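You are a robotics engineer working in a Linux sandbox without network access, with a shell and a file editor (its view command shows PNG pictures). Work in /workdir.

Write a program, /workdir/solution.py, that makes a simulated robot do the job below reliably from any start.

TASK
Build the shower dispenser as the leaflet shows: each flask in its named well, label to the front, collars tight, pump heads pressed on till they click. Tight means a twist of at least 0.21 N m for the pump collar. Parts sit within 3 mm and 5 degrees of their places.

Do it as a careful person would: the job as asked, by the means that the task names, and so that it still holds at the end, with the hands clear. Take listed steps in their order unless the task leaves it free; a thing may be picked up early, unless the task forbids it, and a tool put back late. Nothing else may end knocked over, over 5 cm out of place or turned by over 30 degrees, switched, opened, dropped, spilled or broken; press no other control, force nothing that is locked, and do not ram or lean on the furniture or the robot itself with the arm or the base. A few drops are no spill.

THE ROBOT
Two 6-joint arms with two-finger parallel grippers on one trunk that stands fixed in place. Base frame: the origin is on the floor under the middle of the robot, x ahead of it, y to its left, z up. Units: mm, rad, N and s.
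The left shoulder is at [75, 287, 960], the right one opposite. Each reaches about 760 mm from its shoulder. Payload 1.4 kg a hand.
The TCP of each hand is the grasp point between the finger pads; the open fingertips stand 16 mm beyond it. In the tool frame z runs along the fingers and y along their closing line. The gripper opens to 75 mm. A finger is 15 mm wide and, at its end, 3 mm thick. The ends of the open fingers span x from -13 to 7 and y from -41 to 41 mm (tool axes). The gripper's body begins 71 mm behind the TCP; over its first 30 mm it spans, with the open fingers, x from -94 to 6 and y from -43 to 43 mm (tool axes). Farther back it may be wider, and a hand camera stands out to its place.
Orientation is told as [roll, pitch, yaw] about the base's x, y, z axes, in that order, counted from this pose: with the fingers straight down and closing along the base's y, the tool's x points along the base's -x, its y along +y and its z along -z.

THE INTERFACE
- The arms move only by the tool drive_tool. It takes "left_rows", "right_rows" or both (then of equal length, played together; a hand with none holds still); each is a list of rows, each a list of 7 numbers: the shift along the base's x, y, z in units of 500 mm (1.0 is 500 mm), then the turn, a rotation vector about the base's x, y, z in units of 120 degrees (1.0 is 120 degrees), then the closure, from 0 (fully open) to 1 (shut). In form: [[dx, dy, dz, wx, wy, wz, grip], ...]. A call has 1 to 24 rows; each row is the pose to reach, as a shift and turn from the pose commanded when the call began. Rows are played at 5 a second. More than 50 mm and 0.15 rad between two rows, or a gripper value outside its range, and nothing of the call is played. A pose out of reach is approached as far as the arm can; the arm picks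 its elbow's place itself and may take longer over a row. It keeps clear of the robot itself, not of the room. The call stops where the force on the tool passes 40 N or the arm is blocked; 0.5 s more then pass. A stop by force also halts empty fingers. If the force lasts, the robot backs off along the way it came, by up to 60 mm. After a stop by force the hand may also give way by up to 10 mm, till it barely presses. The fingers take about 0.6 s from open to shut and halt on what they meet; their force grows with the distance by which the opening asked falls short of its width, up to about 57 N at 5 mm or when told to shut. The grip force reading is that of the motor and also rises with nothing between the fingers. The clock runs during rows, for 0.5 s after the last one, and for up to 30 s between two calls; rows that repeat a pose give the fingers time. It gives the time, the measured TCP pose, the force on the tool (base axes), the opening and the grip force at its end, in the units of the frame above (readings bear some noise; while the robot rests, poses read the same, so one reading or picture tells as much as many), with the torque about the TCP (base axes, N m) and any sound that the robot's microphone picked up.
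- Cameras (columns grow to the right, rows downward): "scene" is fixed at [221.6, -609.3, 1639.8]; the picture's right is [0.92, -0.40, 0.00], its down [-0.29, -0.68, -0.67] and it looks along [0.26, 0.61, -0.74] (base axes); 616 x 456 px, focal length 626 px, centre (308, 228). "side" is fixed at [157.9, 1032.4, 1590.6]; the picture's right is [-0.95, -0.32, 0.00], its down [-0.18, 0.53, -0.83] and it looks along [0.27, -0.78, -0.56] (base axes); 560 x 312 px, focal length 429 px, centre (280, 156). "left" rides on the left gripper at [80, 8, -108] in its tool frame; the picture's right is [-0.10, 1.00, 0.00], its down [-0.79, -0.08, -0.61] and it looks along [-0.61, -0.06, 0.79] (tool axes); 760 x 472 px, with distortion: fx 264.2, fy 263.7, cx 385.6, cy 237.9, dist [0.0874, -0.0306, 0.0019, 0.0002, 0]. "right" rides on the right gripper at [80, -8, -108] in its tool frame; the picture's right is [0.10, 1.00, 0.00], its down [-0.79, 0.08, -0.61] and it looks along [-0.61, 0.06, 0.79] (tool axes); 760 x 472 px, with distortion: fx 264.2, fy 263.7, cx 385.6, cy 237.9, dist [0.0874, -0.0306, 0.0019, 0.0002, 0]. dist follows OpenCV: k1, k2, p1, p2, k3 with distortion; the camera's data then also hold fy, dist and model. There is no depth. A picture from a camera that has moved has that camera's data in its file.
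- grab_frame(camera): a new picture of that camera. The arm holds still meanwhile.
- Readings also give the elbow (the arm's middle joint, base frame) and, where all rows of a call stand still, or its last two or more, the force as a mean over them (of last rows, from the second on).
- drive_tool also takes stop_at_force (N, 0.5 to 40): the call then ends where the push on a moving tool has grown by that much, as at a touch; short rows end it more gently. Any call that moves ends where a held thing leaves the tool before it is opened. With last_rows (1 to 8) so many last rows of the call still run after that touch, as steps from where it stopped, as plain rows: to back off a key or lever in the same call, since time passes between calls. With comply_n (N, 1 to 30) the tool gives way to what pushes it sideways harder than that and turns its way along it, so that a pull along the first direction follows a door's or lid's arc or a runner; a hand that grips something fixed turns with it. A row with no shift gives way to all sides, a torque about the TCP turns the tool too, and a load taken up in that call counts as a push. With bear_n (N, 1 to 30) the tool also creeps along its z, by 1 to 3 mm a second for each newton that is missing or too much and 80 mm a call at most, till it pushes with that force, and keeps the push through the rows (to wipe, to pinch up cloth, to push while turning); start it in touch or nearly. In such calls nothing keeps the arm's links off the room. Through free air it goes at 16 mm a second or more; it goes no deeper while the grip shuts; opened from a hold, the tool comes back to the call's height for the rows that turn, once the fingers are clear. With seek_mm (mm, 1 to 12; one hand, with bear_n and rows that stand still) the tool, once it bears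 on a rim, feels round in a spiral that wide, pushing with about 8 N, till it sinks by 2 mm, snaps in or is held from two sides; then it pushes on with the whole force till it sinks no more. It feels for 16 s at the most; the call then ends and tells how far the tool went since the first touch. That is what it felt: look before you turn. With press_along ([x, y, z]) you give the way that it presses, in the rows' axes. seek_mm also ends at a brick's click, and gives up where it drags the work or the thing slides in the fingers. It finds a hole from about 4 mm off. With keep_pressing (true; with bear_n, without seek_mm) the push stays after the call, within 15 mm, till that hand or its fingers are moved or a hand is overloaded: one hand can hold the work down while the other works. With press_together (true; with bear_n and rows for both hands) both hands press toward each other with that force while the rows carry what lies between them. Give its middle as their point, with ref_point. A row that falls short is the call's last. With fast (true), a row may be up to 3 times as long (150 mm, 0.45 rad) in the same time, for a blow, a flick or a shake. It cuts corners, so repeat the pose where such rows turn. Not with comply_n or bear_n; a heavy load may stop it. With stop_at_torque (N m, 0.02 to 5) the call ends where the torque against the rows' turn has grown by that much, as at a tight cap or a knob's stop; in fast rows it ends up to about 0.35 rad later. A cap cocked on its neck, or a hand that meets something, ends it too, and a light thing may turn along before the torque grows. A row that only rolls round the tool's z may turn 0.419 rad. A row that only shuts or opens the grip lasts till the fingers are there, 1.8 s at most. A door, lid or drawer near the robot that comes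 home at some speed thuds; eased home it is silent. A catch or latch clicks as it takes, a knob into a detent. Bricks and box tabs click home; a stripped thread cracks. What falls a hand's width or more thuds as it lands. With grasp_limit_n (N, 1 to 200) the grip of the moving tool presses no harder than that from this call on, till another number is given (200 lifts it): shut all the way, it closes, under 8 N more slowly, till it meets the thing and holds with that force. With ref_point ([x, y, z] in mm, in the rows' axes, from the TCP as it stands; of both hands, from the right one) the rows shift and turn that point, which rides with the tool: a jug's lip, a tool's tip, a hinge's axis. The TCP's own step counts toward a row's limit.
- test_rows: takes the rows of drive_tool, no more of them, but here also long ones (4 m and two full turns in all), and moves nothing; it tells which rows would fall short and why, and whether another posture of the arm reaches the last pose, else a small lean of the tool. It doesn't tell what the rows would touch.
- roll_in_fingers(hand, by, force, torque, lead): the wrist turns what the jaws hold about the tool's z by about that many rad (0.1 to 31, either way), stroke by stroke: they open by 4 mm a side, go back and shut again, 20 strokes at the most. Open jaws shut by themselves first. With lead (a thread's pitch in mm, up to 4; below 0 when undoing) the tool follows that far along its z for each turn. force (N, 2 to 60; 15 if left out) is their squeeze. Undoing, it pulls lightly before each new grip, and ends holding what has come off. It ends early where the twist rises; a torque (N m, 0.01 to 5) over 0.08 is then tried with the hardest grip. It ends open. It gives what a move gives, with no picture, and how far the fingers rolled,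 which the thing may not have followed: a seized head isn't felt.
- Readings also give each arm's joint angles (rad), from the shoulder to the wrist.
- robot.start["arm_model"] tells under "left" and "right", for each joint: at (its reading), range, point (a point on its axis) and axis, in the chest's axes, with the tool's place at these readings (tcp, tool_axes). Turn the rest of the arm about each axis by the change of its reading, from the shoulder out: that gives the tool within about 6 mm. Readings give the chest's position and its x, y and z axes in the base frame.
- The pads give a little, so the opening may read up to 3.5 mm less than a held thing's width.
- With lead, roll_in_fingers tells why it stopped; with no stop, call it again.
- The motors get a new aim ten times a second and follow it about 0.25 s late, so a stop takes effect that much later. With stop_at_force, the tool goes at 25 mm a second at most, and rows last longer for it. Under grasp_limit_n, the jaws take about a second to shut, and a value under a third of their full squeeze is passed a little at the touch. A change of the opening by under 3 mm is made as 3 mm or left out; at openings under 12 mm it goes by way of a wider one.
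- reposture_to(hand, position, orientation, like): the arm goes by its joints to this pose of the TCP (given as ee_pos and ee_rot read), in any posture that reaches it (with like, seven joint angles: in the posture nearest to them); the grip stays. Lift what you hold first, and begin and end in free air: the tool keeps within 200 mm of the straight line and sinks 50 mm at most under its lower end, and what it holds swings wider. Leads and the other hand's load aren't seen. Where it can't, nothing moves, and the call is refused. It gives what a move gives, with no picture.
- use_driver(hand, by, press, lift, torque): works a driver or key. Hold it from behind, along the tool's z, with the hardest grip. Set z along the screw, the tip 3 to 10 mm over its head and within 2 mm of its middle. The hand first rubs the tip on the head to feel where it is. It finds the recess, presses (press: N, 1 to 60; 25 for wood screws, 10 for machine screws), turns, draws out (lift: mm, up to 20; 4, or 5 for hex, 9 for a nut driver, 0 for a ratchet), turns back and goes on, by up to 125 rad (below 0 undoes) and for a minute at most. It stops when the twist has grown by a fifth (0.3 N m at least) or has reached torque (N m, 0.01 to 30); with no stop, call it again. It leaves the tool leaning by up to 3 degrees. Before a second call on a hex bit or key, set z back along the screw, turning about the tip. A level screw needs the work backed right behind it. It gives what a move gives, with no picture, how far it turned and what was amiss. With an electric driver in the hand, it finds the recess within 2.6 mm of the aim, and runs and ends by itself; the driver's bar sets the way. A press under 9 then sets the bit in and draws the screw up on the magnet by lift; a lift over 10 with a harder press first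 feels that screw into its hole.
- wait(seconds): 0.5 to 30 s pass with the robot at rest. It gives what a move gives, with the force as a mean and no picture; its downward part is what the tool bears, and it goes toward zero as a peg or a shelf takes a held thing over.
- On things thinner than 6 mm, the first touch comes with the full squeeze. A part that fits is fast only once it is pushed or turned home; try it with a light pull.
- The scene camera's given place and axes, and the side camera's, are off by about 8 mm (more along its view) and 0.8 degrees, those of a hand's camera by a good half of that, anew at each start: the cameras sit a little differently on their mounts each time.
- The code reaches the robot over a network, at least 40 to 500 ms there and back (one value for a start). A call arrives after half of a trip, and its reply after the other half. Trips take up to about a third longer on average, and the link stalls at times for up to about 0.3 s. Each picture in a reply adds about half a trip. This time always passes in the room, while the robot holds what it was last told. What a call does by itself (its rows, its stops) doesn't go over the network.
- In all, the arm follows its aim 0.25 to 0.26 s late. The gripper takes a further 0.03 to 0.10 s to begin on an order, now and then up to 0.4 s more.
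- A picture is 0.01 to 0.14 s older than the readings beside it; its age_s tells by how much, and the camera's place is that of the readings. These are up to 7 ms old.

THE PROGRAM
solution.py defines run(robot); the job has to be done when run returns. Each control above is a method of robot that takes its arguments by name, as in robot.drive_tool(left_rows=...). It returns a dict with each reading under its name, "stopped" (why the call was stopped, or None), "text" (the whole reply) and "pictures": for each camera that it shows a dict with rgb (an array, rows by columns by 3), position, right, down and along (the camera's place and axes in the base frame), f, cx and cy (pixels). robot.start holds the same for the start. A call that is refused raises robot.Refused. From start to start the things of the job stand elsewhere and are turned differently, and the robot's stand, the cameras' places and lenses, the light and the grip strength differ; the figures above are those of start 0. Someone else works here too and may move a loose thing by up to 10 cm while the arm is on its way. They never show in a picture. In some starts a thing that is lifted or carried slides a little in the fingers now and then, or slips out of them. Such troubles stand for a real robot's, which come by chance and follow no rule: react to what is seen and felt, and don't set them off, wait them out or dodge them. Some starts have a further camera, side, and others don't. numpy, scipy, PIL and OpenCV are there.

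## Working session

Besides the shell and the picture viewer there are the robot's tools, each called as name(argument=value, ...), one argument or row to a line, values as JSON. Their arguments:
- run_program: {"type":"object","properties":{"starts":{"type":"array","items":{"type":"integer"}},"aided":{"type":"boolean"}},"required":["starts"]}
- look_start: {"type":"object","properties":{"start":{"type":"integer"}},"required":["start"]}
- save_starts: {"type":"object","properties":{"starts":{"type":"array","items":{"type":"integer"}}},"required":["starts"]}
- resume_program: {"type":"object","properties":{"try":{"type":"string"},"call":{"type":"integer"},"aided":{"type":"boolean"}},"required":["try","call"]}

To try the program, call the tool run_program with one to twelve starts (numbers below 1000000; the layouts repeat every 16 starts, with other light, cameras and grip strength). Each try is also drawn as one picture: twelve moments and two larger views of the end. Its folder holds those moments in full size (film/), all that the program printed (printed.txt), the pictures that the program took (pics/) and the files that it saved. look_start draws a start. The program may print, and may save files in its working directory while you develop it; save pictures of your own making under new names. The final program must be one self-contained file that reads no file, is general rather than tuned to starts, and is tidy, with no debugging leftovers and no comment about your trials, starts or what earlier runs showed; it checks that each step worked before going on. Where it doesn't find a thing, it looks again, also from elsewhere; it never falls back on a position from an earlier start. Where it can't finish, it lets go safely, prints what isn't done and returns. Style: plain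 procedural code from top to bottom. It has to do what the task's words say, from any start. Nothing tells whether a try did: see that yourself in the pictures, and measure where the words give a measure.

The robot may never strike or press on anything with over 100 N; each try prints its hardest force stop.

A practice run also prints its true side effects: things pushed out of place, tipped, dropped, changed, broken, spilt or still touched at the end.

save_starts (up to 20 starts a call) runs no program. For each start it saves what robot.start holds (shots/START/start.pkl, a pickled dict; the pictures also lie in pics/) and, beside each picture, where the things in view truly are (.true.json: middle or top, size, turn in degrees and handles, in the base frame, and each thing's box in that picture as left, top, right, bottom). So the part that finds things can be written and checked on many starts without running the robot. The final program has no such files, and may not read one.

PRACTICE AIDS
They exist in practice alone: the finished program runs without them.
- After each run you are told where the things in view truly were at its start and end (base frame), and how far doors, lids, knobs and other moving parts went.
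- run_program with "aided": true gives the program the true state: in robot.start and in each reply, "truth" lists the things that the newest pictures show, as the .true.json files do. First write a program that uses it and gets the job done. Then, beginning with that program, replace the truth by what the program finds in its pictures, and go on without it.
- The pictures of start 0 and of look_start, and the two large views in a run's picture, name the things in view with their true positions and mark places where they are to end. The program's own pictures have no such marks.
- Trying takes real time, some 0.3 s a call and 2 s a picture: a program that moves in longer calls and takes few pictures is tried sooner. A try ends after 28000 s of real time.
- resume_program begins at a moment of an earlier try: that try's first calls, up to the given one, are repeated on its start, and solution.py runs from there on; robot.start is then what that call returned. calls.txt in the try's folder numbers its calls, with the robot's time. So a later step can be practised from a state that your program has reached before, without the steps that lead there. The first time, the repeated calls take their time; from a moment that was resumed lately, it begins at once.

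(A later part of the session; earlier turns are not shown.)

```bash
cd /workdir/dev; ls -la . src; wc -l src/*.py
```

```text
.:
total 172
drwxr-xr-x 4 agent agent 4096 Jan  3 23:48 .
drwxr-xr-x 9 agent agent 4096 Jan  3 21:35 ..
-rw-r--r-- 1 agent agent 1846 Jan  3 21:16 base0.py
-rw-r--r-- 1 agent agent  472 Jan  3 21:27 build.py
-rw-r--r-- 1 agent agent 1243 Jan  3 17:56 e1.py
-rw-r--r-- 1 agent agent 1419 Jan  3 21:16 e2.py
-rw-r--r-- 1 agent agent  479 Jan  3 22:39 ed.py
-rw-r--r-- 1 agent agent 2290 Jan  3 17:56 kin.py
-rw-r--r-- 1 agent agent  979 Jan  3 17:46 kin0.py
-rwxr-xr-x 1 agent agent  439 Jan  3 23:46 lg
-rw-r--r-- 1 agent agent  860 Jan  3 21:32 lib.py
-rw-r--r-- 1 agent agent 3894 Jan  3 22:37 mock.py
-rw-r--r-- 1 agent agent  519 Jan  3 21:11 mont.py
-rwxr-xr-x 1 agent agent  175 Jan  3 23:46 seg
-rw-r--r-- 1 agent agent 1348 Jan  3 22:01 show.py
drwxr-xr-x 2 agent agent 4096 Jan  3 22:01 src
drwxr-xr-x 2 agent agent 4096 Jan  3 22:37 src_old1
-rw-r--r-- 1 agent agent  683 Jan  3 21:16 t1.py
-rw-r--r-- 1 agent agent 2801 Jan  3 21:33 t10.py
-rw-r--r-- 1 agent agent  344 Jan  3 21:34 t11.py
-rw-r--r-- 1 agent agent 1017 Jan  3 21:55 t12.py
-rw-r--r-- 1 agent agent 1247 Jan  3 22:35 t13.py
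-rw-r--r-- 1 agent agent  702 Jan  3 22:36 t14.py
-rw-r--r-- 1 agent agent  464 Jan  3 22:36 t15.py
-rw-r--r-- 1 agent agent  924 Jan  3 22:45 t16.py
-rw-r--r-- 1 agent agent 2021 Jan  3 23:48 t17.py
-rw-r--r-- 1 agent agent  591 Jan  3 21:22 t2.py
-rw-r--r-- 1 agent agent 1773 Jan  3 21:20 t3.py
-rw-r--r-- 1 agent agent 1918 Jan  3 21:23 t4.py
-rw-r--r-- 1 agent agent 2932 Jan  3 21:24 t5.py
-rw-r--r-- 1 agent agent 1175 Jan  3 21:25 t6.py
-rw-r--r-- 1 agent agent  619 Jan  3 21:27 t7.py
-rw-r--r-- 1 agent agent  969 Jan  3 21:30 t8.py
-rw-r--r-- 1 agent agent 1629 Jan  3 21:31 t9.py
-rw-r--r-- 1 agent agent  352 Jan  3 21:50 tm.py
-rw-r--r-- 1 agent agent 1747 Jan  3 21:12 vis0.py
-rw-r--r-- 1 agent agent 8188 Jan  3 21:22 vis1.py
-rw-r--r-- 1 agent agent 3373 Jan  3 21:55 x1.py
-rw-r--r-- 1 agent agent  605 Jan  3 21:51 x2.py
-rw-r--r-- 1 agent agent 1338 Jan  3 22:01 x3.py
-rw-r--r-- 1 agent agent 3599 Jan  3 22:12 x4.py
-rw-r--r-- 1 agent agent 1216 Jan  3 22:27 x5.py

src:
total 88
drwxr-xr-x 2 agent agent  4096 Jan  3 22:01 .
drwxr-xr-x 4 agent agent  4096 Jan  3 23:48 ..
-rw-r--r-- 1 agent agent  7917 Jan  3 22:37 10_shapes.py
-rw-r--r-- 1 agent agent  4376 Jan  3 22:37 15_dev.py
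-rw-r--r-- 1 agent agent  7040 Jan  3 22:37 20_arm.py
-rw-r--r-- 1 agent agent 16074 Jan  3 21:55 30_see.py
-rw-r--r-- 1 agent agent  9721 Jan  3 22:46 40_move.py
-rw-r--r-- 1 agent agent  7405 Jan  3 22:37 50_find.py
-rw-r--r-- 1 agent agent 11534 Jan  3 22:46 60_handle.py
-rw-r--r-- 1 agent agent  3812 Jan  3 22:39 70_screw.py
-rw-r--r-- 1 agent agent  3215 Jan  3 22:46 90_run.py
  198 src/10_shapes.py
   58 src/15_dev.py
  170 src/20_arm.py
  316 src/30_see.py
  222 src/40_move.py
  153 src/50_find.py
  240 src/60_handle.py
   88 src/70_screw.py
   92 src/90_run.py
 1537 total
```

```bash
cd /workdir/dev; cat src/10_shapes.py src/15_dev.py src/20_arm.py
```

```text
"""Builds the shower dispenser in the leaflet's order: flasks, pump stems, collars, pump heads.

The parts and the kit board are found by fitting their outlines to the edges in the pictures.
Each picture of the board also corrects a model of the arms' and cameras' errors, so that poses
can be given in the board's frame: origin in the middle of its top, x to the back, y to the left.
The wells lie beyond the reach of an upright hand, so the hands work leaning forward.
Lengths are in mm, angles in degrees unless noted, and poses are 4 x 4 matrices.
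"""
import itertools

import cv2
import numpy as np
from scipy import ndimage
from scipy.spatial import ConvexHull
from scipy.spatial.transform import Rotation

inv = np.linalg.inv
norm = np.linalg.norm
UP = np.array([0.0, 0.0, 1.0])
HANDS = {"left": 1, "right": -1}
OTHER = {"left": "right", "right": "left"}

# What the program knows at the moment: the robot, its last readings, the calibration, the parts.
S = {}


# ---------------------------------------------------------------- poses

def unit(v):
    return v / np.maximum(norm(v, axis=-1, keepdims=True), 1e-9)


def wrap(angle):
    return (angle + 180) % 360 - 180


def turn(vector):
    """Rotation matrix of a rotation vector."""
    return cv2.Rodrigues(np.radians(np.array(vector, float)))[0]


def turn_vector(R):
    return np.degrees(Rotation.from_matrix(R).as_rotvec())


def frame(R, position):
    T = np.eye(4)
    T[:3, :3], T[:3, 3] = R, position
    return T


def at(x, y, z=0.0, yaw=0.0):
    return frame(turn([0, 0, yaw]), [x, y, z])


def from_six(x):
    """Pose from a shift and a rotation vector."""
    return frame(turn(x[3:]), x[:3])


def to_six(T):
    return np.r_[T[:3, 3], turn_vector(T[:3, :3])]


def about(point, vector):
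    """The motion that turns by a rotation vector about a point."""
    R = turn(vector)
    return frame(R, point - R @ point)


def apply(T, points):
    return np.asarray(points, float) @ T[:3, :3].T + T[:3, 3]


def raised(T, height):
    return at(0, 0, height) @ T


def yaw_of(T):
    return np.degrees(np.arctan2(-T[0, 1], T[1, 1]))


def tilt_of(T):
    return np.degrees(np.arccos(np.clip(T[2, 2], -1, 1)))


def apart(A, B):
    """Distance and angle between two poses."""
    return norm(A[:3, 3] - B[:3, 3]), norm(turn_vector(A[:3, :3] @ B[:3, :3].T))


def between(A, B, step=35.0, angle=7.0):
    """Evenly spaced poses on the straight way from A to B, without A."""
    shift, rotation = B[:3, 3] - A[:3, 3], turn_vector(B[:3, :3] @ A[:3, :3].T)
    count = int(max(norm(shift) / step, norm(rotation) / angle)) + 1
    return [frame(turn(rotation * k / count) @ A[:3, :3], A[:3, 3] + shift * k / count)
            for k in range(1, count + 1)]


def hand_pose(position, heading, lean):
    """Tool pose with level jaws whose fingers lean from straight down toward the heading."""
    return frame(turn([0, 0, heading]) @ turn([0, 180 - lean, 0]), position)


# ---------------------------------------------------------------- shapes
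# A shape is a list of convex pieces and a list of lines drawn on them. A part's origin is the
# middle of its foot, and its front (label, spout) faces its -x.

def piece(points):
    """A convex solid: its planes, its edges and the two faces at each edge."""
    points = np.array(points, float)
    hull = ConvexHull(points)
    pairs = [(i, j, np.delete(hull.simplices[i], k))
             for i, row in enumerate(hull.neighbors) for k, j in enumerate(row) if i < j]
    return {"planes": np.unique(hull.equations.round(4), axis=0),
            "edges": np.array([points[ends] for _, _, ends in pairs]),
            "faces": np.array([hull.equations[[i, j]] for i, j, _ in pairs]),
            "points": points}


def block(centre, half):
    return piece(np.array(centre) + np.array(list(itertools.product((-1, 1), repeat=3))) * half)


def ring(radius, z, square=0.0):
    """A level circle; with square, a square with rounded corners."""
    angles = np.radians(np.arange(7.5, 360, 15))
    way = np.stack([np.cos(angles), np.sin(angles), 0 * angles], 1)
    return way * radius * 1.004 + np.sign(way) * square + z * UP


def lathe(*sections):
    return piece(np.vstack([ring(*section) for section in sections]))


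def rectangle(centre, u, v):
    return np.array(centre) + np.array([[-1, -1], [1, -1], [1, 1], [-1, 1]]) @ np.array([u, v], float)


def drawn(corners, facing, inside):
    """A closed line on a face; inside is 1 where that is the brighter side, -1 darker, 0 unknown."""
    return {"edges": np.stack([corners, np.roll(corners, -1, 0)], 1), "middle": corners.mean(0),
            "facing": np.array(facing, float), "inside": inside}


BOARD_HEIGHT = 752.0
BOARD_HALF = np.array([110.0, 360.0])
TABLE_Z = -12.0
WELL_X, WELL_FLOOR, HOLDER_TOP = -40.0, 8.0, 40.0
WELL_Y = {"shampoo": 80.0, "conditioner": 0.0, "shower gel": -80.0}
RACK_PLACE, RACK_HOLES, RACK_FLOOR = (-9.5, -190.0), (-68.3, 0.0, 68.3), 2.0
FLASK_TOP, STEM_FLANGE, STEM_TOP = 118.0, 95.0, 128.0
THREAD_START, THREAD_END, THREAD_PITCH = 119.0, 110.0, 3.0
FRONT = (-1, 0, 0)

SHAPES = {
    "holder": {
        "pieces": [block((-42, 0, 20), (38, 122, 20))],
        "lines": [drawn(rectangle((0, 0, 0), (106.7, 0, 0), (0, 356.7, 0)), UP, -1)] + [
            line for y in WELL_Y.values() for line in (
                drawn(rectangle((-80.65, y, 22.1), (0, 33.3, 0), (0, 0, 8.4)), FRONT, 1),
                drawn(rectangle((-73.35, y, 40.6), (4.8, 0, 0), (0, 25.2, 0)), UP, 1),
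                drawn(rectangle((WELL_X, y, HOLDER_TOP), (25.5, 0, 0), (0, 25.5, 0)), UP, -1))],
        "inside": 0, "spacing": 6.0},
    "rack": {"pieces": [block((0, 0, 20), (86, 15, 20))], "lines": [], "inside": 0, "spacing": 6.0},
    "flask": {
        "pieces": [lathe((5, 0, 18.5), (6, 2.5, 18.5), (6, 93, 18.5), (5.5, 99, 17), (12, 101.5)),
                   lathe((12.6, 100), (12.6, FLASK_TOP))],
        "lines": [drawn(ring(8.2, FLASK_TOP), UP, -1)],
        "inside": 0, "spacing": 3.5, "width": 49.0},
    "stem": {
        "pieces": [lathe((2.75, 0), (2.75, 67)), lathe((2.75, 66), (7.5, 74), (7.5, STEM_FLANGE)),
                   lathe((12, STEM_FLANGE), (12, 98)), lathe((6.3, 98), (6.3, 114)),
                   lathe((3.8, 114), (3.8, STEM_TOP))],
        "lines": [], "inside": 0, "spacing": 2.5, "width": 12.6},
    "collar": {
        "pieces": [lathe((16.5, 0), (16.5, 22))],
        "lines": [drawn(ring(6.7, 22), UP, -1), drawn(ring(16.4, 22), UP, 0)],
        "inside": 0, "spacing": 2.0, "width": 33.0},
    "head": {
        "pieces": [lathe((8.7, 0), (8.7, 17)), lathe((14, 17), (14, 27), (12, 29)),
                   piece(apply(frame(turn([0, -90, 0]), [0, 0, 22.5]), np.vstack([ring(3.3, 10), ring(3.3, 34)]))),
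                   piece(np.vstack([ring(3, 16), ring(3.3, 22.5)]) - [33.3, 0, 0])],
        "lines": [], "inside": -1, "spacing": 2.0, "width": 28.0},
}

# One finger in the tool frame, y counted from its pad: sections as (z, far x, thickness), and the
# lines of its outline in the hand's own camera as (from, to, side on which the background lies).
FINGER_NEAR_X = 7.4
FINGER_SECTIONS = np.array([(16, -2, 2.4), (-13, -28, 7.3), (-49, -66, 22), (-71, -94, 22)])
FINGER_OUTLINE = [((7.4, 2.8, 11.8), (7.35, 6.75, -10.0), 1), ((7.47, 8.7, -17.2), (7.73, 18.15, -40.4), 1),
                  ((-8.0, 0.02, 8.7), (-16.4, 0.13, -0.15), -1), ((-19.8, 0.32, -3.9), (-47.4, 2.2, -34.5), -1)]
FINGER_PIECES = {side: [piece([(x, side * y, z) for z, far, thick in FINGER_SECTIONS[k:k + 2]
                               for x in (far - 1, FINGER_NEAR_X + 1) for y in (-0.3, thick + 1)])
                        for k in range(3)] for side in (1, -1)}
PALM_PIECES = [block((-44, 0, -81), (51, 46, 21)), block((-44, 0, -175), (36, 36, 75))]
CAMERA_PIECE = block((0, 0, -16), (14, 14, 14))
GROUND_PIECES = [block((0, 0, -20), (*BOARD_HALF, 20)), block((200, 0, TABLE_Z - 50), (480, 900, 50))]
import pickle, time, os, copy, re
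np.set_printoptions(precision=2, suppress=True, linewidth=200)
DEV = {"n": 0, "calls": 0, "truth": None, "log": None, "t0": time.time(), "fits": [], "views": {}}
def log(*a):
    if DEV["log"] is None: DEV["log"] = open(DEV.get("path", "log.txt"), "w")
    print(f'[{DEV["calls"]}|{time.time()-DEV["t0"]:.0f}s]', *[round(float(x), 2) if isinstance(x, (float, np.floating)) else x for x in a], file=DEV["log"], flush=True)
def note(what, *a):
    if what == "cal":
        view, widen, x, match = a
        log("  cal", view["camera"], "pic", view.get("n"), widen, x.round(1), match)
    if what == "fit" and not DEV.get("quiet"):
        kind, T, x, match, views, ignore, spread = a
        T2 = T @ from_six(x)
        for v in views: DEV["views"][v.get("n")] = {k: x for k, x in v.items() if k not in ("rgb", "image", "maps")}
        DEV["fits"].append(dict(kind=kind, T0=T, T=T2, views=[v.get("n") for v in views], spread=spread, others=[{"kind": p["kind"], "pose": pose_of(p)} for p in parts_but(ignore)], call=DEV["calls"], match=match, held=any(p is q for p in ignore for q in S["held"].values())))
        log("  fit#%d" % (len(DEV["fits"]) - 1), kind, [v.get("n") for v in views], "dx", x.round(1), "->", np.r_[T2[:3, 3], np.degrees(T2[:2, 2]), yaw_of(T2)].round(1), match)
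def true_parts(word):
    """true poses in the estimated board frame"""
    out = []
    for t in DEV["truth"] or []:
        if word in t["name"]:
            B = DEV.get("B", board_pose(S["errors"]))
            out.append((apply(inv(B), t["centre"]).round(1).tolist(), round(float(wrap(t["yaw"] + 90 - yaw_of(B))), 1), t["tilt"]))
    return out
class Spy:
    def __init__(self, robot):
        self.robot, self.start, self.Refused = robot, robot.start, robot.Refused
        os.makedirs("p", exist_ok=True); self.rec = []; self.keep("start", {}, robot.start)
    def keep(self, name, kw, r):
        if r.get("truth"): DEV["truth"] = r["truth"]
        for t in r.get("truth") or []:
            if t["name"] == "dispenser kit board": DEV["B"] = at(*t["centre"][:2], 752, t["yaw"] + 90)
        for c, p in r.get("pictures", {}).items():
            p["n"] = DEV["n"]; DEV["n"] += 1
            cv2.imwrite("p/%03d.webp" % p["n"], p["rgb"][:, :, ::-1], [cv2.IMWRITE_WEBP_QUALITY, 101])
        self.rec.append((name, kw, {**r, "pictures": {c: {k: v for k, v in p.items() if k != "rgb"} for c, p in r.get("pictures", {}).items()}}))
    def __getattr__(self, name):
        def call(**kw):
            r = getattr(self.robot, name)(**kw); DEV["calls"] += 1; self.keep(name, kw, r)
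            if name not in ("drive_tool", "wait") and r["text"] != "taken": log("TEXT", r["text"][-300:])
            if name in ("drive_tool", "wait"):
                extra = [l for l in r["text"].split("\n") if not l.startswith(("clock", "left_", "right_", "chest")) and "joints allow" not in l]
                extra += [l for l in r["text"].split("\n") if l.startswith(("left_", "right_")) and not re.match(r"\w+_(ee_|wrist_f|mean f|ft_t|width|grasp_f|joint a|elbow)", l)]
                for h in HANDS:
                    if h + "_rows" in kw:
                        rows = np.array(kw[h + "_rows"]); R = frame(Rotation.from_euler("xyz", r[h + "_ee_rot"]).as_matrix() @ np.diag([-1.0, 1.0, -1.0]), r[h + "_ee_pos"]); T = true_pose(h, R, S["errors"])
                        A = S["aim"][h]; lag = R[:3, 3] - A[:3, 3] - rows[-1, :3] * 500; lr = turn_vector(R[:3, :3] @ (turn(rows[-1, 3:6] * 120) @ A[:3, :3]).T)
                        log("   ", h[0], len(rows), "at", T[:3, 3].round(1), "az %.1f ln %.1f" % (yaw_of(T), 180 - tilt_of(T)), "lag", np.r_[lag, lr[2]].round(1), "F", r[h + "_wrist_force"], "Tz", r[h + "_ft_torque"][2], "w", r[h + "_width"], round(r[h + "_grasp_force"]), r["stopped"] or "", extra or "")
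            return r
        return call
    def save(self):
        pickle.dump(self.rec, open("rec.pkl", "wb")); pickle.dump((DEV["fits"], DEV["views"]), open("fits.pkl", "wb"))
def checkpoint(name):
    log("CHECKPOINT", name, "call", DEV["calls"])
    if isinstance(S["robot"], Spy):
        pickle.dump(({k: v for k, v in S.items() if k != "robot"}, DEV["calls"]), open("cp_%d.pkl" % DEV["calls"], "wb")); S["robot"].save()
def restore(robot, path):
    state, DEV["calls"] = pickle.load(open(path, "rb")); S.update(state); S["robot"] = robot


# ---------------------------------------------------------------- the arms and their errors

UPPER_ARM, FOREARM, WRIST_LINK = 264.0, 252.2, 74.0
WRIST_IN_TOOL = np.array([-44.0, 0.0, -166.3])
LINK_MASSES = np.array([1.5, 1.0, 0.45, 0.4, 0.75])
FLASK_MASS = 0.1
JOINT_GIVE = np.array([0.22, 0.145, 0.41, 4.3, 4.1, 4.8])  # degrees per N m


def posture(hand, tool):
    """Joint points and axes for a tool pose in the base frame, and the room left to the arm's limits."""
    foot = S["feet"][hand]
    wrist, fingers = apply(tool, WRIST_IN_TOOL), tool[:3, 2]
    out = unit((wrist - foot) * [1, 1, 0])
    across = np.array([-out[1], out[0], 0.0])
    pitch = np.arctan2(fingers @ out, -fingers[2])
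    shoulder = foot + 20 * out
    knuckle = wrist - WRIST_LINK * (out * np.sin(pitch) - UP * np.cos(pitch))
    span = norm(knuckle - shoulder)
    bend = np.arccos(np.clip((span ** 2 - UPPER_ARM ** 2 - FOREARM ** 2) / (2 * UPPER_ARM * FOREARM), -1, 1))
    lift = (np.arctan2((knuckle - shoulder) @ out, knuckle[2] - shoulder[2])
            - np.arctan2(FOREARM * np.sin(bend), UPPER_ARM + FOREARM * np.cos(bend)))
    elbow = shoulder + UPPER_ARM * (out * np.sin(lift) + UP * np.cos(lift))
    swing_axis = out * np.cos(pitch) + UP * np.sin(pitch)
    wrist_pitch = np.pi - pitch - lift - bend - 0.24
    roll = np.arctan2(swing_axis @ tool[:3, 1], -swing_axis @ tool[:3, 0])
    angles = min(1.535 - abs(wrist_pitch), 2.059 - abs(roll), 1.3 - abs(np.arcsin(fingers @ across)), 2.7 - bend)
    points = np.array([foot, shoulder, elbow, knuckle, wrist, wrist + 35 * fingers])
    axes = np.array([UP, across, across, across, swing_axis, fingers])
    return points, axes, min(UPPER_ARM + FOREARM - span, 200 * angles)


def read_pose(hand):
    """The tool's pose as the motors tell it, in the base frame."""
    R = Rotation.from_euler("xyz", S["reading"][hand + "_ee_rot"]).as_matrix()
    return frame(R @ np.diag([-1.0, 1.0, -1.0]), S["reading"][hand + "_ee_pos"])


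def given_pose(picture):
    axes = np.array([picture["right"], picture["down"], picture["along"]]).T
    return frame(Rotation.from_matrix(axes).as_matrix(), picture["position"])


REST_SPREAD = np.array([0.8, 0.8, 0.8, 0.2, 0.2, 0.2])


def start_calibration():
    """Sets up the unknowns: the board's pose, the cameras' mounts, the joints' offsets and sag."""
    start = S["robot"].start
    S["feet"] = {hand: np.array([*start["arm_model"][hand]["point"][0][:2], start["chest position"][2]])
                 for hand in HANDS}
    unknowns = {"board": ([0, 0, BOARD_HEIGHT, 0], [20, 20, 2, 2])}
    S["mounts"] = {}
    for camera, picture in start["pictures"].items():
        if camera in HANDS:
            S["mounts"][camera] = inv(read_pose(camera)) @ given_pose(picture)
            unknowns["mount", camera] = ([0] * 6, [4.5] * 3 + [0.4] * 3)
            unknowns["offset", camera] = ([0] * 6, [1.2, 1.2, 2, 2, 2, 2])
            unknowns["sag", camera] = ([0, 0.07, 0.3, 0.8, 0.8, 0], [0, 0.04, 0.12, 0.3, 0.4, 0])
            unknowns["rest", camera] = ([0] * 6, REST_SPREAD)
        else:
            S["mounts"][camera] = given_pose(picture)
            unknowns["mount", camera] = ([0] * 6, [8, 8, 14] + [0.8] * 3)
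    ends = np.cumsum([len(mean) for mean, _ in unknowns.values()])
    S["slots"] = {key: slice(end - len(unknowns[key][0]), end) for key, end in zip(unknowns, ends)}
    S["errors"] = np.concatenate([mean for mean, _ in unknowns.values()]).astype(float)
    S["doubt"] = np.diag(np.concatenate([spread for _, spread in unknowns.values()]) ** 2)
    S["first doubt"] = np.zeros_like(S["doubt"])
    for key, slot in S["slots"].items():
        if key[0] == "rest":
            S["first doubt"][slot, slot] = 25 * S["doubt"][slot, slot]
    S["looked from"] = {hand: read_pose(hand) for hand in HANDS}


def board_pose(errors):
    return at(*errors[S["slots"]["board"]])


def true_pose(hand, tool, errors):
    """Where the tool is on the board when the motors read this pose."""
    points, axes, _ = posture(hand, tool)
    held = S["held"][hand]
    masses = np.r_[LINK_MASSES, FLASK_MASS if held and held["kind"] == "flask" else 0]
    centres = np.vstack([(points[1:-1] + points[2:]) / 2, points[-1] + 35 * axes[-1], tool[:3, 3]])
    offset, sag = errors[S["slots"]["offset", hand]], errors[S["slots"]["sag", hand]]
    T = tool @ from_six(errors[S["slots"]["rest", hand]])
    for j in range(5, -1, -1):
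        lever = masses[max(j - 1, 0):] @ (centres[max(j - 1, 0):] - points[j])
        torque = 9.81e-3 * (lever[0] * axes[j, 1] - lever[1] * axes[j, 0])
        T = about(points[j], axes[j] * (offset[j] + sag[j] * torque)) @ T
    return inv(board_pose(errors)) @ T


def tool_pose(hand):
    return true_pose(hand, read_pose(hand), S["errors"])


def pose_to_read(hand, T, rounds=3):
    """The reading at which the tool is at pose T on the board."""
    tool = board_pose(S["errors"]) @ T
    for _ in range(rounds):
        tool = tool @ inv(true_pose(hand, tool, S["errors"])) @ T
    return tool


def foot_of(hand):
    return apply(inv(board_pose(S["errors"])), S["feet"][hand])


def askew(hand, T):
    """The angle between a tool's heading and the way in which its arm reaches out."""
    out = T[:3, 3] - foot_of(hand)
    return wrap(yaw_of(T) - np.degrees(np.arctan2(out[1], out[0])))


def aim_for_force(hand, tool, force):
    """The aim at which the soft arm, held at this reading, exerts a force given in the board's axes."""
    points, axes, _ = posture(hand, tool)
    torques = (np.cross(tool[:3, 3] - points, board_pose(S["errors"])[:3, :3] @ force) * axes).sum(1) / 1000
    for j in range(5, -1, -1):
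        tool = about(points[j], axes[j] * torques[j] * JOINT_GIVE[j]) @ tool
    return tool


def mount_pose(camera, errors):
    return S["mounts"][camera] @ from_six(errors[S["slots"]["mount", camera]])


def camera_pose(camera, errors):
    carrier = true_pose(camera, read_pose(camera), errors) if camera in HANDS else inv(board_pose(errors))
    return carrier @ mount_pose(camera, errors)


def opening(hand):
    return S["reading"][hand + "_width"]


def pose_of(part):
    """A part's pose on the board; that of a held part is kept in the tool's frame."""
    for hand in HANDS:
        if S["held"][hand] is part:
            return tool_pose(hand) @ part["pose"]
    return part["pose"]


def set_pose(part, T):
    for hand in HANDS:
        if S["held"][hand] is part:
            T = inv(tool_pose(hand)) @ T
    part["pose"] = T


def parts_but(ignore):
    return [part for part in S["parts"] if not any(part is other for other in ignore)]


def placed(pieces, T):
    """The planes of convex pieces that stand at pose T."""
    back = inv(T)
    return [one["planes"] @ back for one in pieces]


def hand_solids(hand):
    T = tool_pose(hand)
    solids = placed(PALM_PIECES, T) + placed([CAMERA_PIECE], T @ mount_pose(hand, S["errors"]))
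    for side, pieces in FINGER_PIECES.items():
        solids += placed(pieces, T @ at(0, side * opening(hand) / 2))
    return solids
```

```bash
cd /workdir/dev; cat src/30_see.py
```

```text
# ---------------------------------------------------------------- fitting shapes to pictures
# A view is a picture with its camera's pose and the hands' solids at that moment. A mark is a
# point on an edge of a shape: rows of (point, next point along the edge, next point across it
# toward the brighter side, 1 if that side is known).

def project(view, points):
    X = (points - view["pose"][:3, 3]) @ view["pose"][:3, :3]
    depth = np.maximum(X[..., 2], 1.0)
    x, y = X[..., 0] / depth, X[..., 1] / depth
    k1, k2, p1, p2, k3 = view.get("dist", np.zeros(5))
    r = np.minimum(x * x + y * y, 3.0)
    gain = 1 + r * (k1 + r * (k2 + r * k3))
    u = view["f"] * (x * gain + 2 * p1 * x * y + p2 * (r + 2 * x * x)) + view["cx"] - 0.5
    v = view.get("fy", view["f"]) * (y * gain + p1 * (r + 2 * y * y) + 2 * p2 * x * y) + view["cy"] - 0.5
    return np.stack([u, v], -1)


def sample(view, pixels):
    """Colours at a two-dimensional array of pixel places."""
    pixels = pixels.astype(np.float32)
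    return cv2.remap(view["image"], pixels[..., 0], pixels[..., 1], cv2.INTER_LINEAR,
                     borderMode=cv2.BORDER_REPLICATE)


def crossed(points, eye, solids, behind=False):
    """Which lines of sight meet a solid in front of their point (with behind: or beyond it)."""
    hit = np.zeros(len(points), bool)
    for planes in solids:
        here, there = points @ planes[:, :3].T + planes[:, 3], planes[:, :3] @ eye + planes[:, 3]
        if not behind and ((here > 0).all(0) & (there > 0)).any():
            continue
        slope = np.where(abs(there - here) < 1e-9, 1e-9, there - here)
        enter = np.where(slope < 0, -here / slope, -9.0 if behind else 0.0).max(1, initial=-9.0 if behind else 0.0)
        hit |= enter < np.where(slope > 0, -here / slope, 1.0).min(1, initial=1.0)
    return hit


def in_sight(view, points, ignore=()):
    """Which points lie in the picture and are hidden by no hand and no part."""
    eye, pixels = view["pose"][:3, 3], project(view, points)
    inside = ((pixels > 3) & (pixels < np.array(view["image"].shape[1::-1]) - 4)).all(1)
    inside &= (points - eye) @ view["pose"][:3, 2] > 25
    solids = list(view["hands"])
    for part in parts_but(ignore):
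        solids += placed(SHAPES[part["kind"]]["pieces"], pose_of(part))
    inside[inside] = ~crossed(points[inside] + 1.5 * unit(eye - points[inside]), eye, solids)
    return inside


def marks_along(edges, middle, eye, spacing, inside):
    way = edges[:, 1] - edges[:, 0]
    ray = unit(edges.mean(1) - eye)
    lengths = norm(way - ray * (way * ray).sum(1, keepdims=True), axis=1)
    ends = np.cumsum(lengths)
    steps = np.arange(spacing / 2, lengths.sum(), spacing)
    k = np.searchsorted(ends, steps)
    points = edges[k, 1] - way[k] * ((ends[k] - steps) / lengths[k])[:, None]
    across = 0.5 * unit(middle - points) * (inside or -1)
    return np.column_stack([points, points + 0.5 * unit(way[k]), points + across, np.full(len(k), abs(inside))])


def moved_marks(T, marks):
    return np.column_stack([apply(T, marks[:, :9].reshape(-1, 3)).reshape(-1, 9), marks[:, 9]])


def shape_marks(kind, T, view):
    """Marks, in the shape's own frame, on the outline and the lines that it shows at pose T."""
    shape, eye = SHAPES[kind], apply(inv(T), view["pose"][:3, 3])
    found = []
    for one in shape["pieces"]:
        lit = one["faces"] @ np.r_[eye, 1] > 0
        middle = one["points"].mean(0)
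        marks = marks_along(one["edges"][lit[:, 0] != lit[:, 1]], middle, eye, shape["spacing"], shape["inside"])
        outward = unit(np.cross(marks[:, 3:6] - marks[:, :3], marks[:, :3] - eye))
        outward *= np.sign(((marks[:, :3] - middle) * outward).sum(1, keepdims=True))
        others = [other["planes"] for other in shape["pieces"] if other is not one]
        found.append(marks[~crossed(marks[:, :3] + 0.7 * outward, eye, others, behind=True)])
    for line in shape["lines"]:
        if unit(eye - line["middle"]) @ line["facing"] > 0.2:
            found.append(marks_along(line["edges"], line["middle"], eye, shape["spacing"], line["inside"]))
    return np.vstack(found)


def seen_marks(kind, T, view, ignore=()):
    marks = shape_marks(kind, T, view)
    return marks[in_sight(view, apply(T, marks[:, :3]), ignore)]


def marks_in_picture(view, T, marks):
    """Pixel places of marks and the edges' normals there."""
    pixels = project(view, apply(T, marks[:, :9].reshape(-1, 3, 3)))
    normals = unit(pixels[:, 1] - pixels[:, 0])[:, ::-1] * [-1, 1]
    flip = ((pixels[:, 2] - pixels[:, 0]) * normals).sum(1) < 0
    return pixels[:, 0], np.where(flip[:, None], -normals, normals)


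def edge_maps(view, spread):
    """How much edge lies within spread pixels, for 16 signed and 8 unsigned directions."""
    if spread not in view["maps"]:
        image = cv2.GaussianBlur(view["image"], (0, 0), 0.8)
        gx, gy = cv2.Sobel(image, -1, 1, 0) / 8, cv2.Sobel(image, -1, 0, 1) / 8
        channel = (gx * gx + gy * gy).argmax(2)[..., None]
        gx, gy = (np.take_along_axis(g, channel, 2)[..., 0] for g in (gx, gy))
        size = np.hypot(gx, gy) + 1e-6
        strength = size ** 2 / (size ** 2 + (2 + 0.03 * image.max(2)) ** 2)
        maps = []
        for angle in np.arange(16, dtype=np.float32) * np.pi / 8:
            one = strength * cv2.pow(np.maximum(gx * np.cos(angle) + gy * np.sin(angle), 0) / size, 12)
            maps.append(cv2.dilate(one, np.ones((spread + 1, spread + 1)))[::spread // 2, ::spread // 2])
        maps += [np.maximum(maps[k], maps[k + 8]) for k in range(8)]
        maps = [cv2.GaussianBlur(one, (0, 0), 1.0) - 0.6 * cv2.blur(one, (13, 13)) for one in maps]
        view["maps"][spread] = np.pad(np.array(maps, np.float16), ((0, 0), (1, 1), (1, 1)))
    return view["maps"][spread]


def edge_score(view, pixels, normals, signed, spread):
    """Sum of the edge under each set of marks; pixels has one row of places for each set."""
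    maps = edge_maps(view, spread)
    way = np.round(np.arctan2(normals[:, 1], normals[:, 0]) * 8 / np.pi).astype(int) % 16
    cells = (pixels / (spread // 2) + 1.5).astype(int)
    return maps[np.where(signed > 0, way, 16 + way % 8), np.clip(cells[..., 1], 0, maps.shape[1] - 1),
                np.clip(cells[..., 0], 0, maps.shape[2] - 1)].sum(-1, dtype=np.float32)


def edges_across(view, pixels, normals, signed):
    """Places and strengths of the picture's edges on a short line across each mark."""
    steps = np.arange(-7, 7.1, 0.5)
    line = pixels[:, None] + steps[:, None] * normals[:, None]
    along = normals[:, None, ::-1] * [-1, 1]
    colours = sum(sample(view, line + k * along) for k in (-1.5, -0.5, 0.5, 1.5)) / 4
    slope = 2 * ndimage.gaussian_filter1d(colours, 1.2, axis=1, order=1)
    size = np.sqrt((slope ** 2).mean(2)) * ((signed[:, None] == 0) | (slope @ [2, 1, 0] > 0))
    strength = size ** 2 / (size ** 2 + (1.5 + 0.015 * colours.max(2).mean(1, keepdims=True)) ** 2)
    strength *= np.sqrt(size / (ndimage.maximum_filter1d(size, 11, axis=1) + 1e-6))
    before, here, after = size[:, 2:-4], size[:, 3:-3], size[:, 4:-2]
    places = steps[3:-3] + 0.25 * np.clip((before - after) / np.minimum(before - 2 * here + after, -1e-6), -1, 1)
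    return places, strength[:, 3:-3] * ((here >= before) & (here > after))


def pixel_rates(view, T, marks):
    """How the marks move in the picture as the shape shifts and turns in its own frame."""
    pixels = [project(view, apply(T @ from_six(0.01 * x), marks[:, :3])) for x in np.eye(7, 6, -1)]
    return np.stack(pixels[1:], -1) * 100 - pixels[0][..., None] * 100


def guesses(sights, T, doubt):
    """Searches the range of doubt for deviations from pose T at which the marks lie on edges."""
    values, vectors = np.linalg.eigh(doubt)
    root = vectors * np.sqrt(np.maximum(values, 0))
    thinned = []
    for view, marks in sights:
        marks = marks[::len(marks) // 200 + 1]
        thinned.append((view, *marks_in_picture(view, T, marks), marks[:, 9], pixel_rates(view, T, marks) @ root))
    across = np.vstack([np.einsum("ni,nik->nk", normals, rates) for _, _, normals, _, rates in thinned])
    values, ways = np.linalg.eigh(across.T @ across / len(across))
    reach = np.sqrt(np.maximum(values, 1e-9))

    def score(trials, spread):
        total = sum(edge_score(view, pixels + np.tensordot(trials, rates, (-1, -1)), normals, signed, spread)
                    for view, pixels, normals, signed, rates in thinned)
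        return total / len(across) - 0.002 * (trials ** 2).sum(-1)

    best = 1.2 * S["random"].normal(size=(3000 if reach.max() > 5 else 600, 6))
    for spread in [size for size in (8, 4) if size < 1.5 * reach.max()] + [2]:
        best = best[np.argsort(-score(best, spread))[:5 * spread]]
        for shrink in (1.0, 1.4, 1.8, 2.2):
            sizes = np.minimum(0.5, 0.5 * spread / reach / shrink)
            trials = best[:, None] + (S["random"].normal(size=(len(best), 25, 6)) * sizes) @ ways.T
            trials[:, 0] = best
            best = trials[np.arange(len(best)), score(trials, spread).argmax(1)]
    return best[np.argsort(-score(best, 2))[:3]] @ root.T


def snap_to_edges(sights, T, x, doubt, slacks):
    """Refines the deviation x from pose T. Gives it, its certainty, and how well each mark fits."""
    prior = inv(doubt)
    for slack in slacks:
        pose, rates, places, strengths = T @ from_six(x), [], [], []
        for view, marks in sights:
            pixels, normals = marks_in_picture(view, pose, marks)
            rates.append(np.einsum("ni,nik->nk", normals, pixel_rates(view, pose, marks)))
            found = edges_across(view, pixels, normals, marks[:, 9])
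            places.append(found[0])
            strengths.append(found[1])
        rates, places, strengths = np.vstack(rates), np.vstack(places), np.vstack(strengths)
        step, rows = np.zeros(6), np.arange(len(rates))
        for _ in range(4):
            weights = strengths / (1 + ((places - (rates @ step)[:, None]) / slack) ** 2) ** 2
            nearest = weights.argmax(1)
            weights = weights[rows, nearest]
            certainty = (rates.T * weights) @ rates + prior
            step = np.linalg.solve(certainty, (rates.T * weights) @ places[rows, nearest] - prior @ x)
        x = to_six(from_six(x) @ from_six(step))
    return x, certainty, weights


def fit(marks_at, T, views, doubt):
    """Fits a shape that is expected at pose T to the views; marks_at(pose, view) gives its marks.

    Gives the deviation in the shape's frame, the doubt left and the share of marks that lie on edges.
    """
    def sights_at(pose):
        return [(view, marks) for view in views for marks in [marks_at(pose, view)] if len(marks) >= 12]

    sights = sights_at(T)
    if not sights:
        return np.zeros(6), doubt, 0.0
    results = [snap_to_edges(sights, T, x, doubt, (2.0, 1.3, 0.9)) for x in [np.zeros(6), *guesses(sights, T, doubt)]]
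    x = max(results, key=lambda result: result[2].sum() - 0.3 * result[0] @ inv(doubt) @ result[0])[0]
    x, certainty, weights = snap_to_edges(sights_at(T @ from_six(x)) or sights, T, x, doubt, (1.3, 0.9, 0.7))
    return x, inv(certainty), weights.sum() / (len(weights) + 10)


def fit_part(kind, T, views, spread, ignore=()):
    """The pose near T at which a part fits the views best, and how well it fits.

    spread gives the likely deviations in the part's frame: six numbers, or rows of such.
    """
    spread = np.diag(spread) if np.ndim(spread) == 1 else spread
    x, _, match = fit(lambda pose, view: seen_marks(kind, pose, view, ignore), T, views, spread.T @ spread)
    note("fit", kind, T, x, match, views, ignore, spread)  #DEV
    return T @ from_six(x), match


def calibrate(view, pose_for, marks_at, least):
    """Corrects the calibration from a fixed shape in the view; pose_for(errors) is the camera's pose."""
    for widen in (0.0, 0.0, 1.0, 0.0):
        pose = view["pose"] = pose_for(S["errors"])
        rates = np.array([to_six(pose @ inv(pose_for(S["errors"] + 1e-3 * step))) * 1e3
                          for step in np.eye(len(S["errors"]))]).T
        prior = S["doubt"] + widen * S["first doubt"]
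        doubt = rates @ prior @ rates.T
        x, left, match = fit(marks_at, np.eye(4), [view], doubt)
        note("cal", view, widen, to_six(inv(pose) @ inv(from_six(x)) @ pose), match)  #DEV
        if match < least:
            continue
        gain = prior @ rates.T @ inv(doubt)
        S["errors"], S["doubt"] = S["errors"] + gain @ x, prior
        if norm(x[3:]) < 1.0:
            S["doubt"] = prior - gain @ (doubt - left) @ gain.T
            view["pose"] = pose_for(S["errors"])
            return True
    view["pose"] = pose_for(S["errors"])
    return False


def new_view(camera, picture):
    return {**picture, "camera": camera, "image": picture["rgb"].astype(np.float32), "maps": {}, "hands": []}


def find_fingers(view):
    """Finds from the open fingers' outline how a hand's camera sits on its mount."""
    hand, marks = view["camera"], []
    for (a, b, outside), side in itertools.product(FINGER_OUTLINE, (1, -1)):
        points = (np.linspace(a, b, 16) + [0, opening(hand) / 2, 0]) * [1, side, 1]
        marks.append(np.column_stack([points, points + 0.5 * unit(points[-1] - points[0]),
                                      points + [0, 0.5 * side * outside, 0], np.ones(16)]))
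    calibrate(view, lambda errors: mount_pose(hand, errors), lambda *_: np.vstack(marks), 0.5)


def locate(view):
    """Finds the camera's pose from the board, the holder and the rack."""
    camera = view["camera"]
    if camera in HANDS:
        # What the arm's model leaves unexplained fades as the arm moves away from its last picture.
        distance, angle = apart(read_pose(camera), S["looked from"][camera])
        S["looked from"][camera] = read_pose(camera)
        keep, rest = np.exp(-0.03 - distance / 200 - angle / 50), S["slots"]["rest", camera]
        S["errors"][rest] *= keep
        S["doubt"][rest] *= keep
        S["doubt"][:, rest] *= keep
        S["doubt"][rest, rest] += (1 - keep ** 2) * np.diag(REST_SPREAD ** 2)

    def kit_marks(pose, _):
        view["hands"] = hand_solids("left") + hand_solids("right")
        return np.vstack([moved_marks(part["pose"], seen_marks(part["kind"], part["pose"], view))
                          for part in (S["holder"], S["rack"])])

    view["located"] = calibrate(view, lambda errors: camera_pose(camera, errors), kit_marks, 0.45)
    view["hands"] = hand_solids("left") + hand_solids("right")
    return view


def look(camera):
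    return locate(new_view(camera, S["robot"].grab_frame(camera=camera)["pictures"][camera]))


def scan(kind, views, poses, reach, step, spread, ignore=()):
    """Slides the shape around each of the poses. Gives (score, pose) of each one's best place, best first."""
    line = np.arange(-reach, reach + 0.1, step)
    shifts = np.array([(x, y, 0) for x in line for y in line])
    results = []
    for T in poses:
        total, count = np.zeros(len(shifts)), 40
        for view in views:
            marks = seen_marks(kind, T, view, ignore)
            if len(marks):
                normals = marks_in_picture(view, T, marks)[1]
                pixels = project(view, apply(T, marks[:, :3]) + shifts[:, None])
                total += edge_score(view, pixels, normals, marks[:, 9], spread)
                count += len(marks)
        results.append((total.max() / count, at(*shifts[total.argmax()]) @ T))
    return sorted(results, key=lambda result: -result[0])


def find_board(view):
    """Searches a view for the board, anywhere on the table in front of the robot."""
    board = S["slots"]["board"]
    S["errors"][board] = [0, 0, BOARD_HEIGHT, 0]
    view["pose"], view["hands"] = camera_pose(view["camera"], S["errors"]), []
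    poses = [at(550, y, 0, yaw) for y in (-170, 170) for yaw in np.arange(-30, 31, 2)]
    T = scan("holder", [view], poses, 170, 10, 8, S["parts"])[0][1]
    S["errors"][board] = [*T[:2, 3], BOARD_HEIGHT, yaw_of(T)]
    return locate(view)["located"]
```

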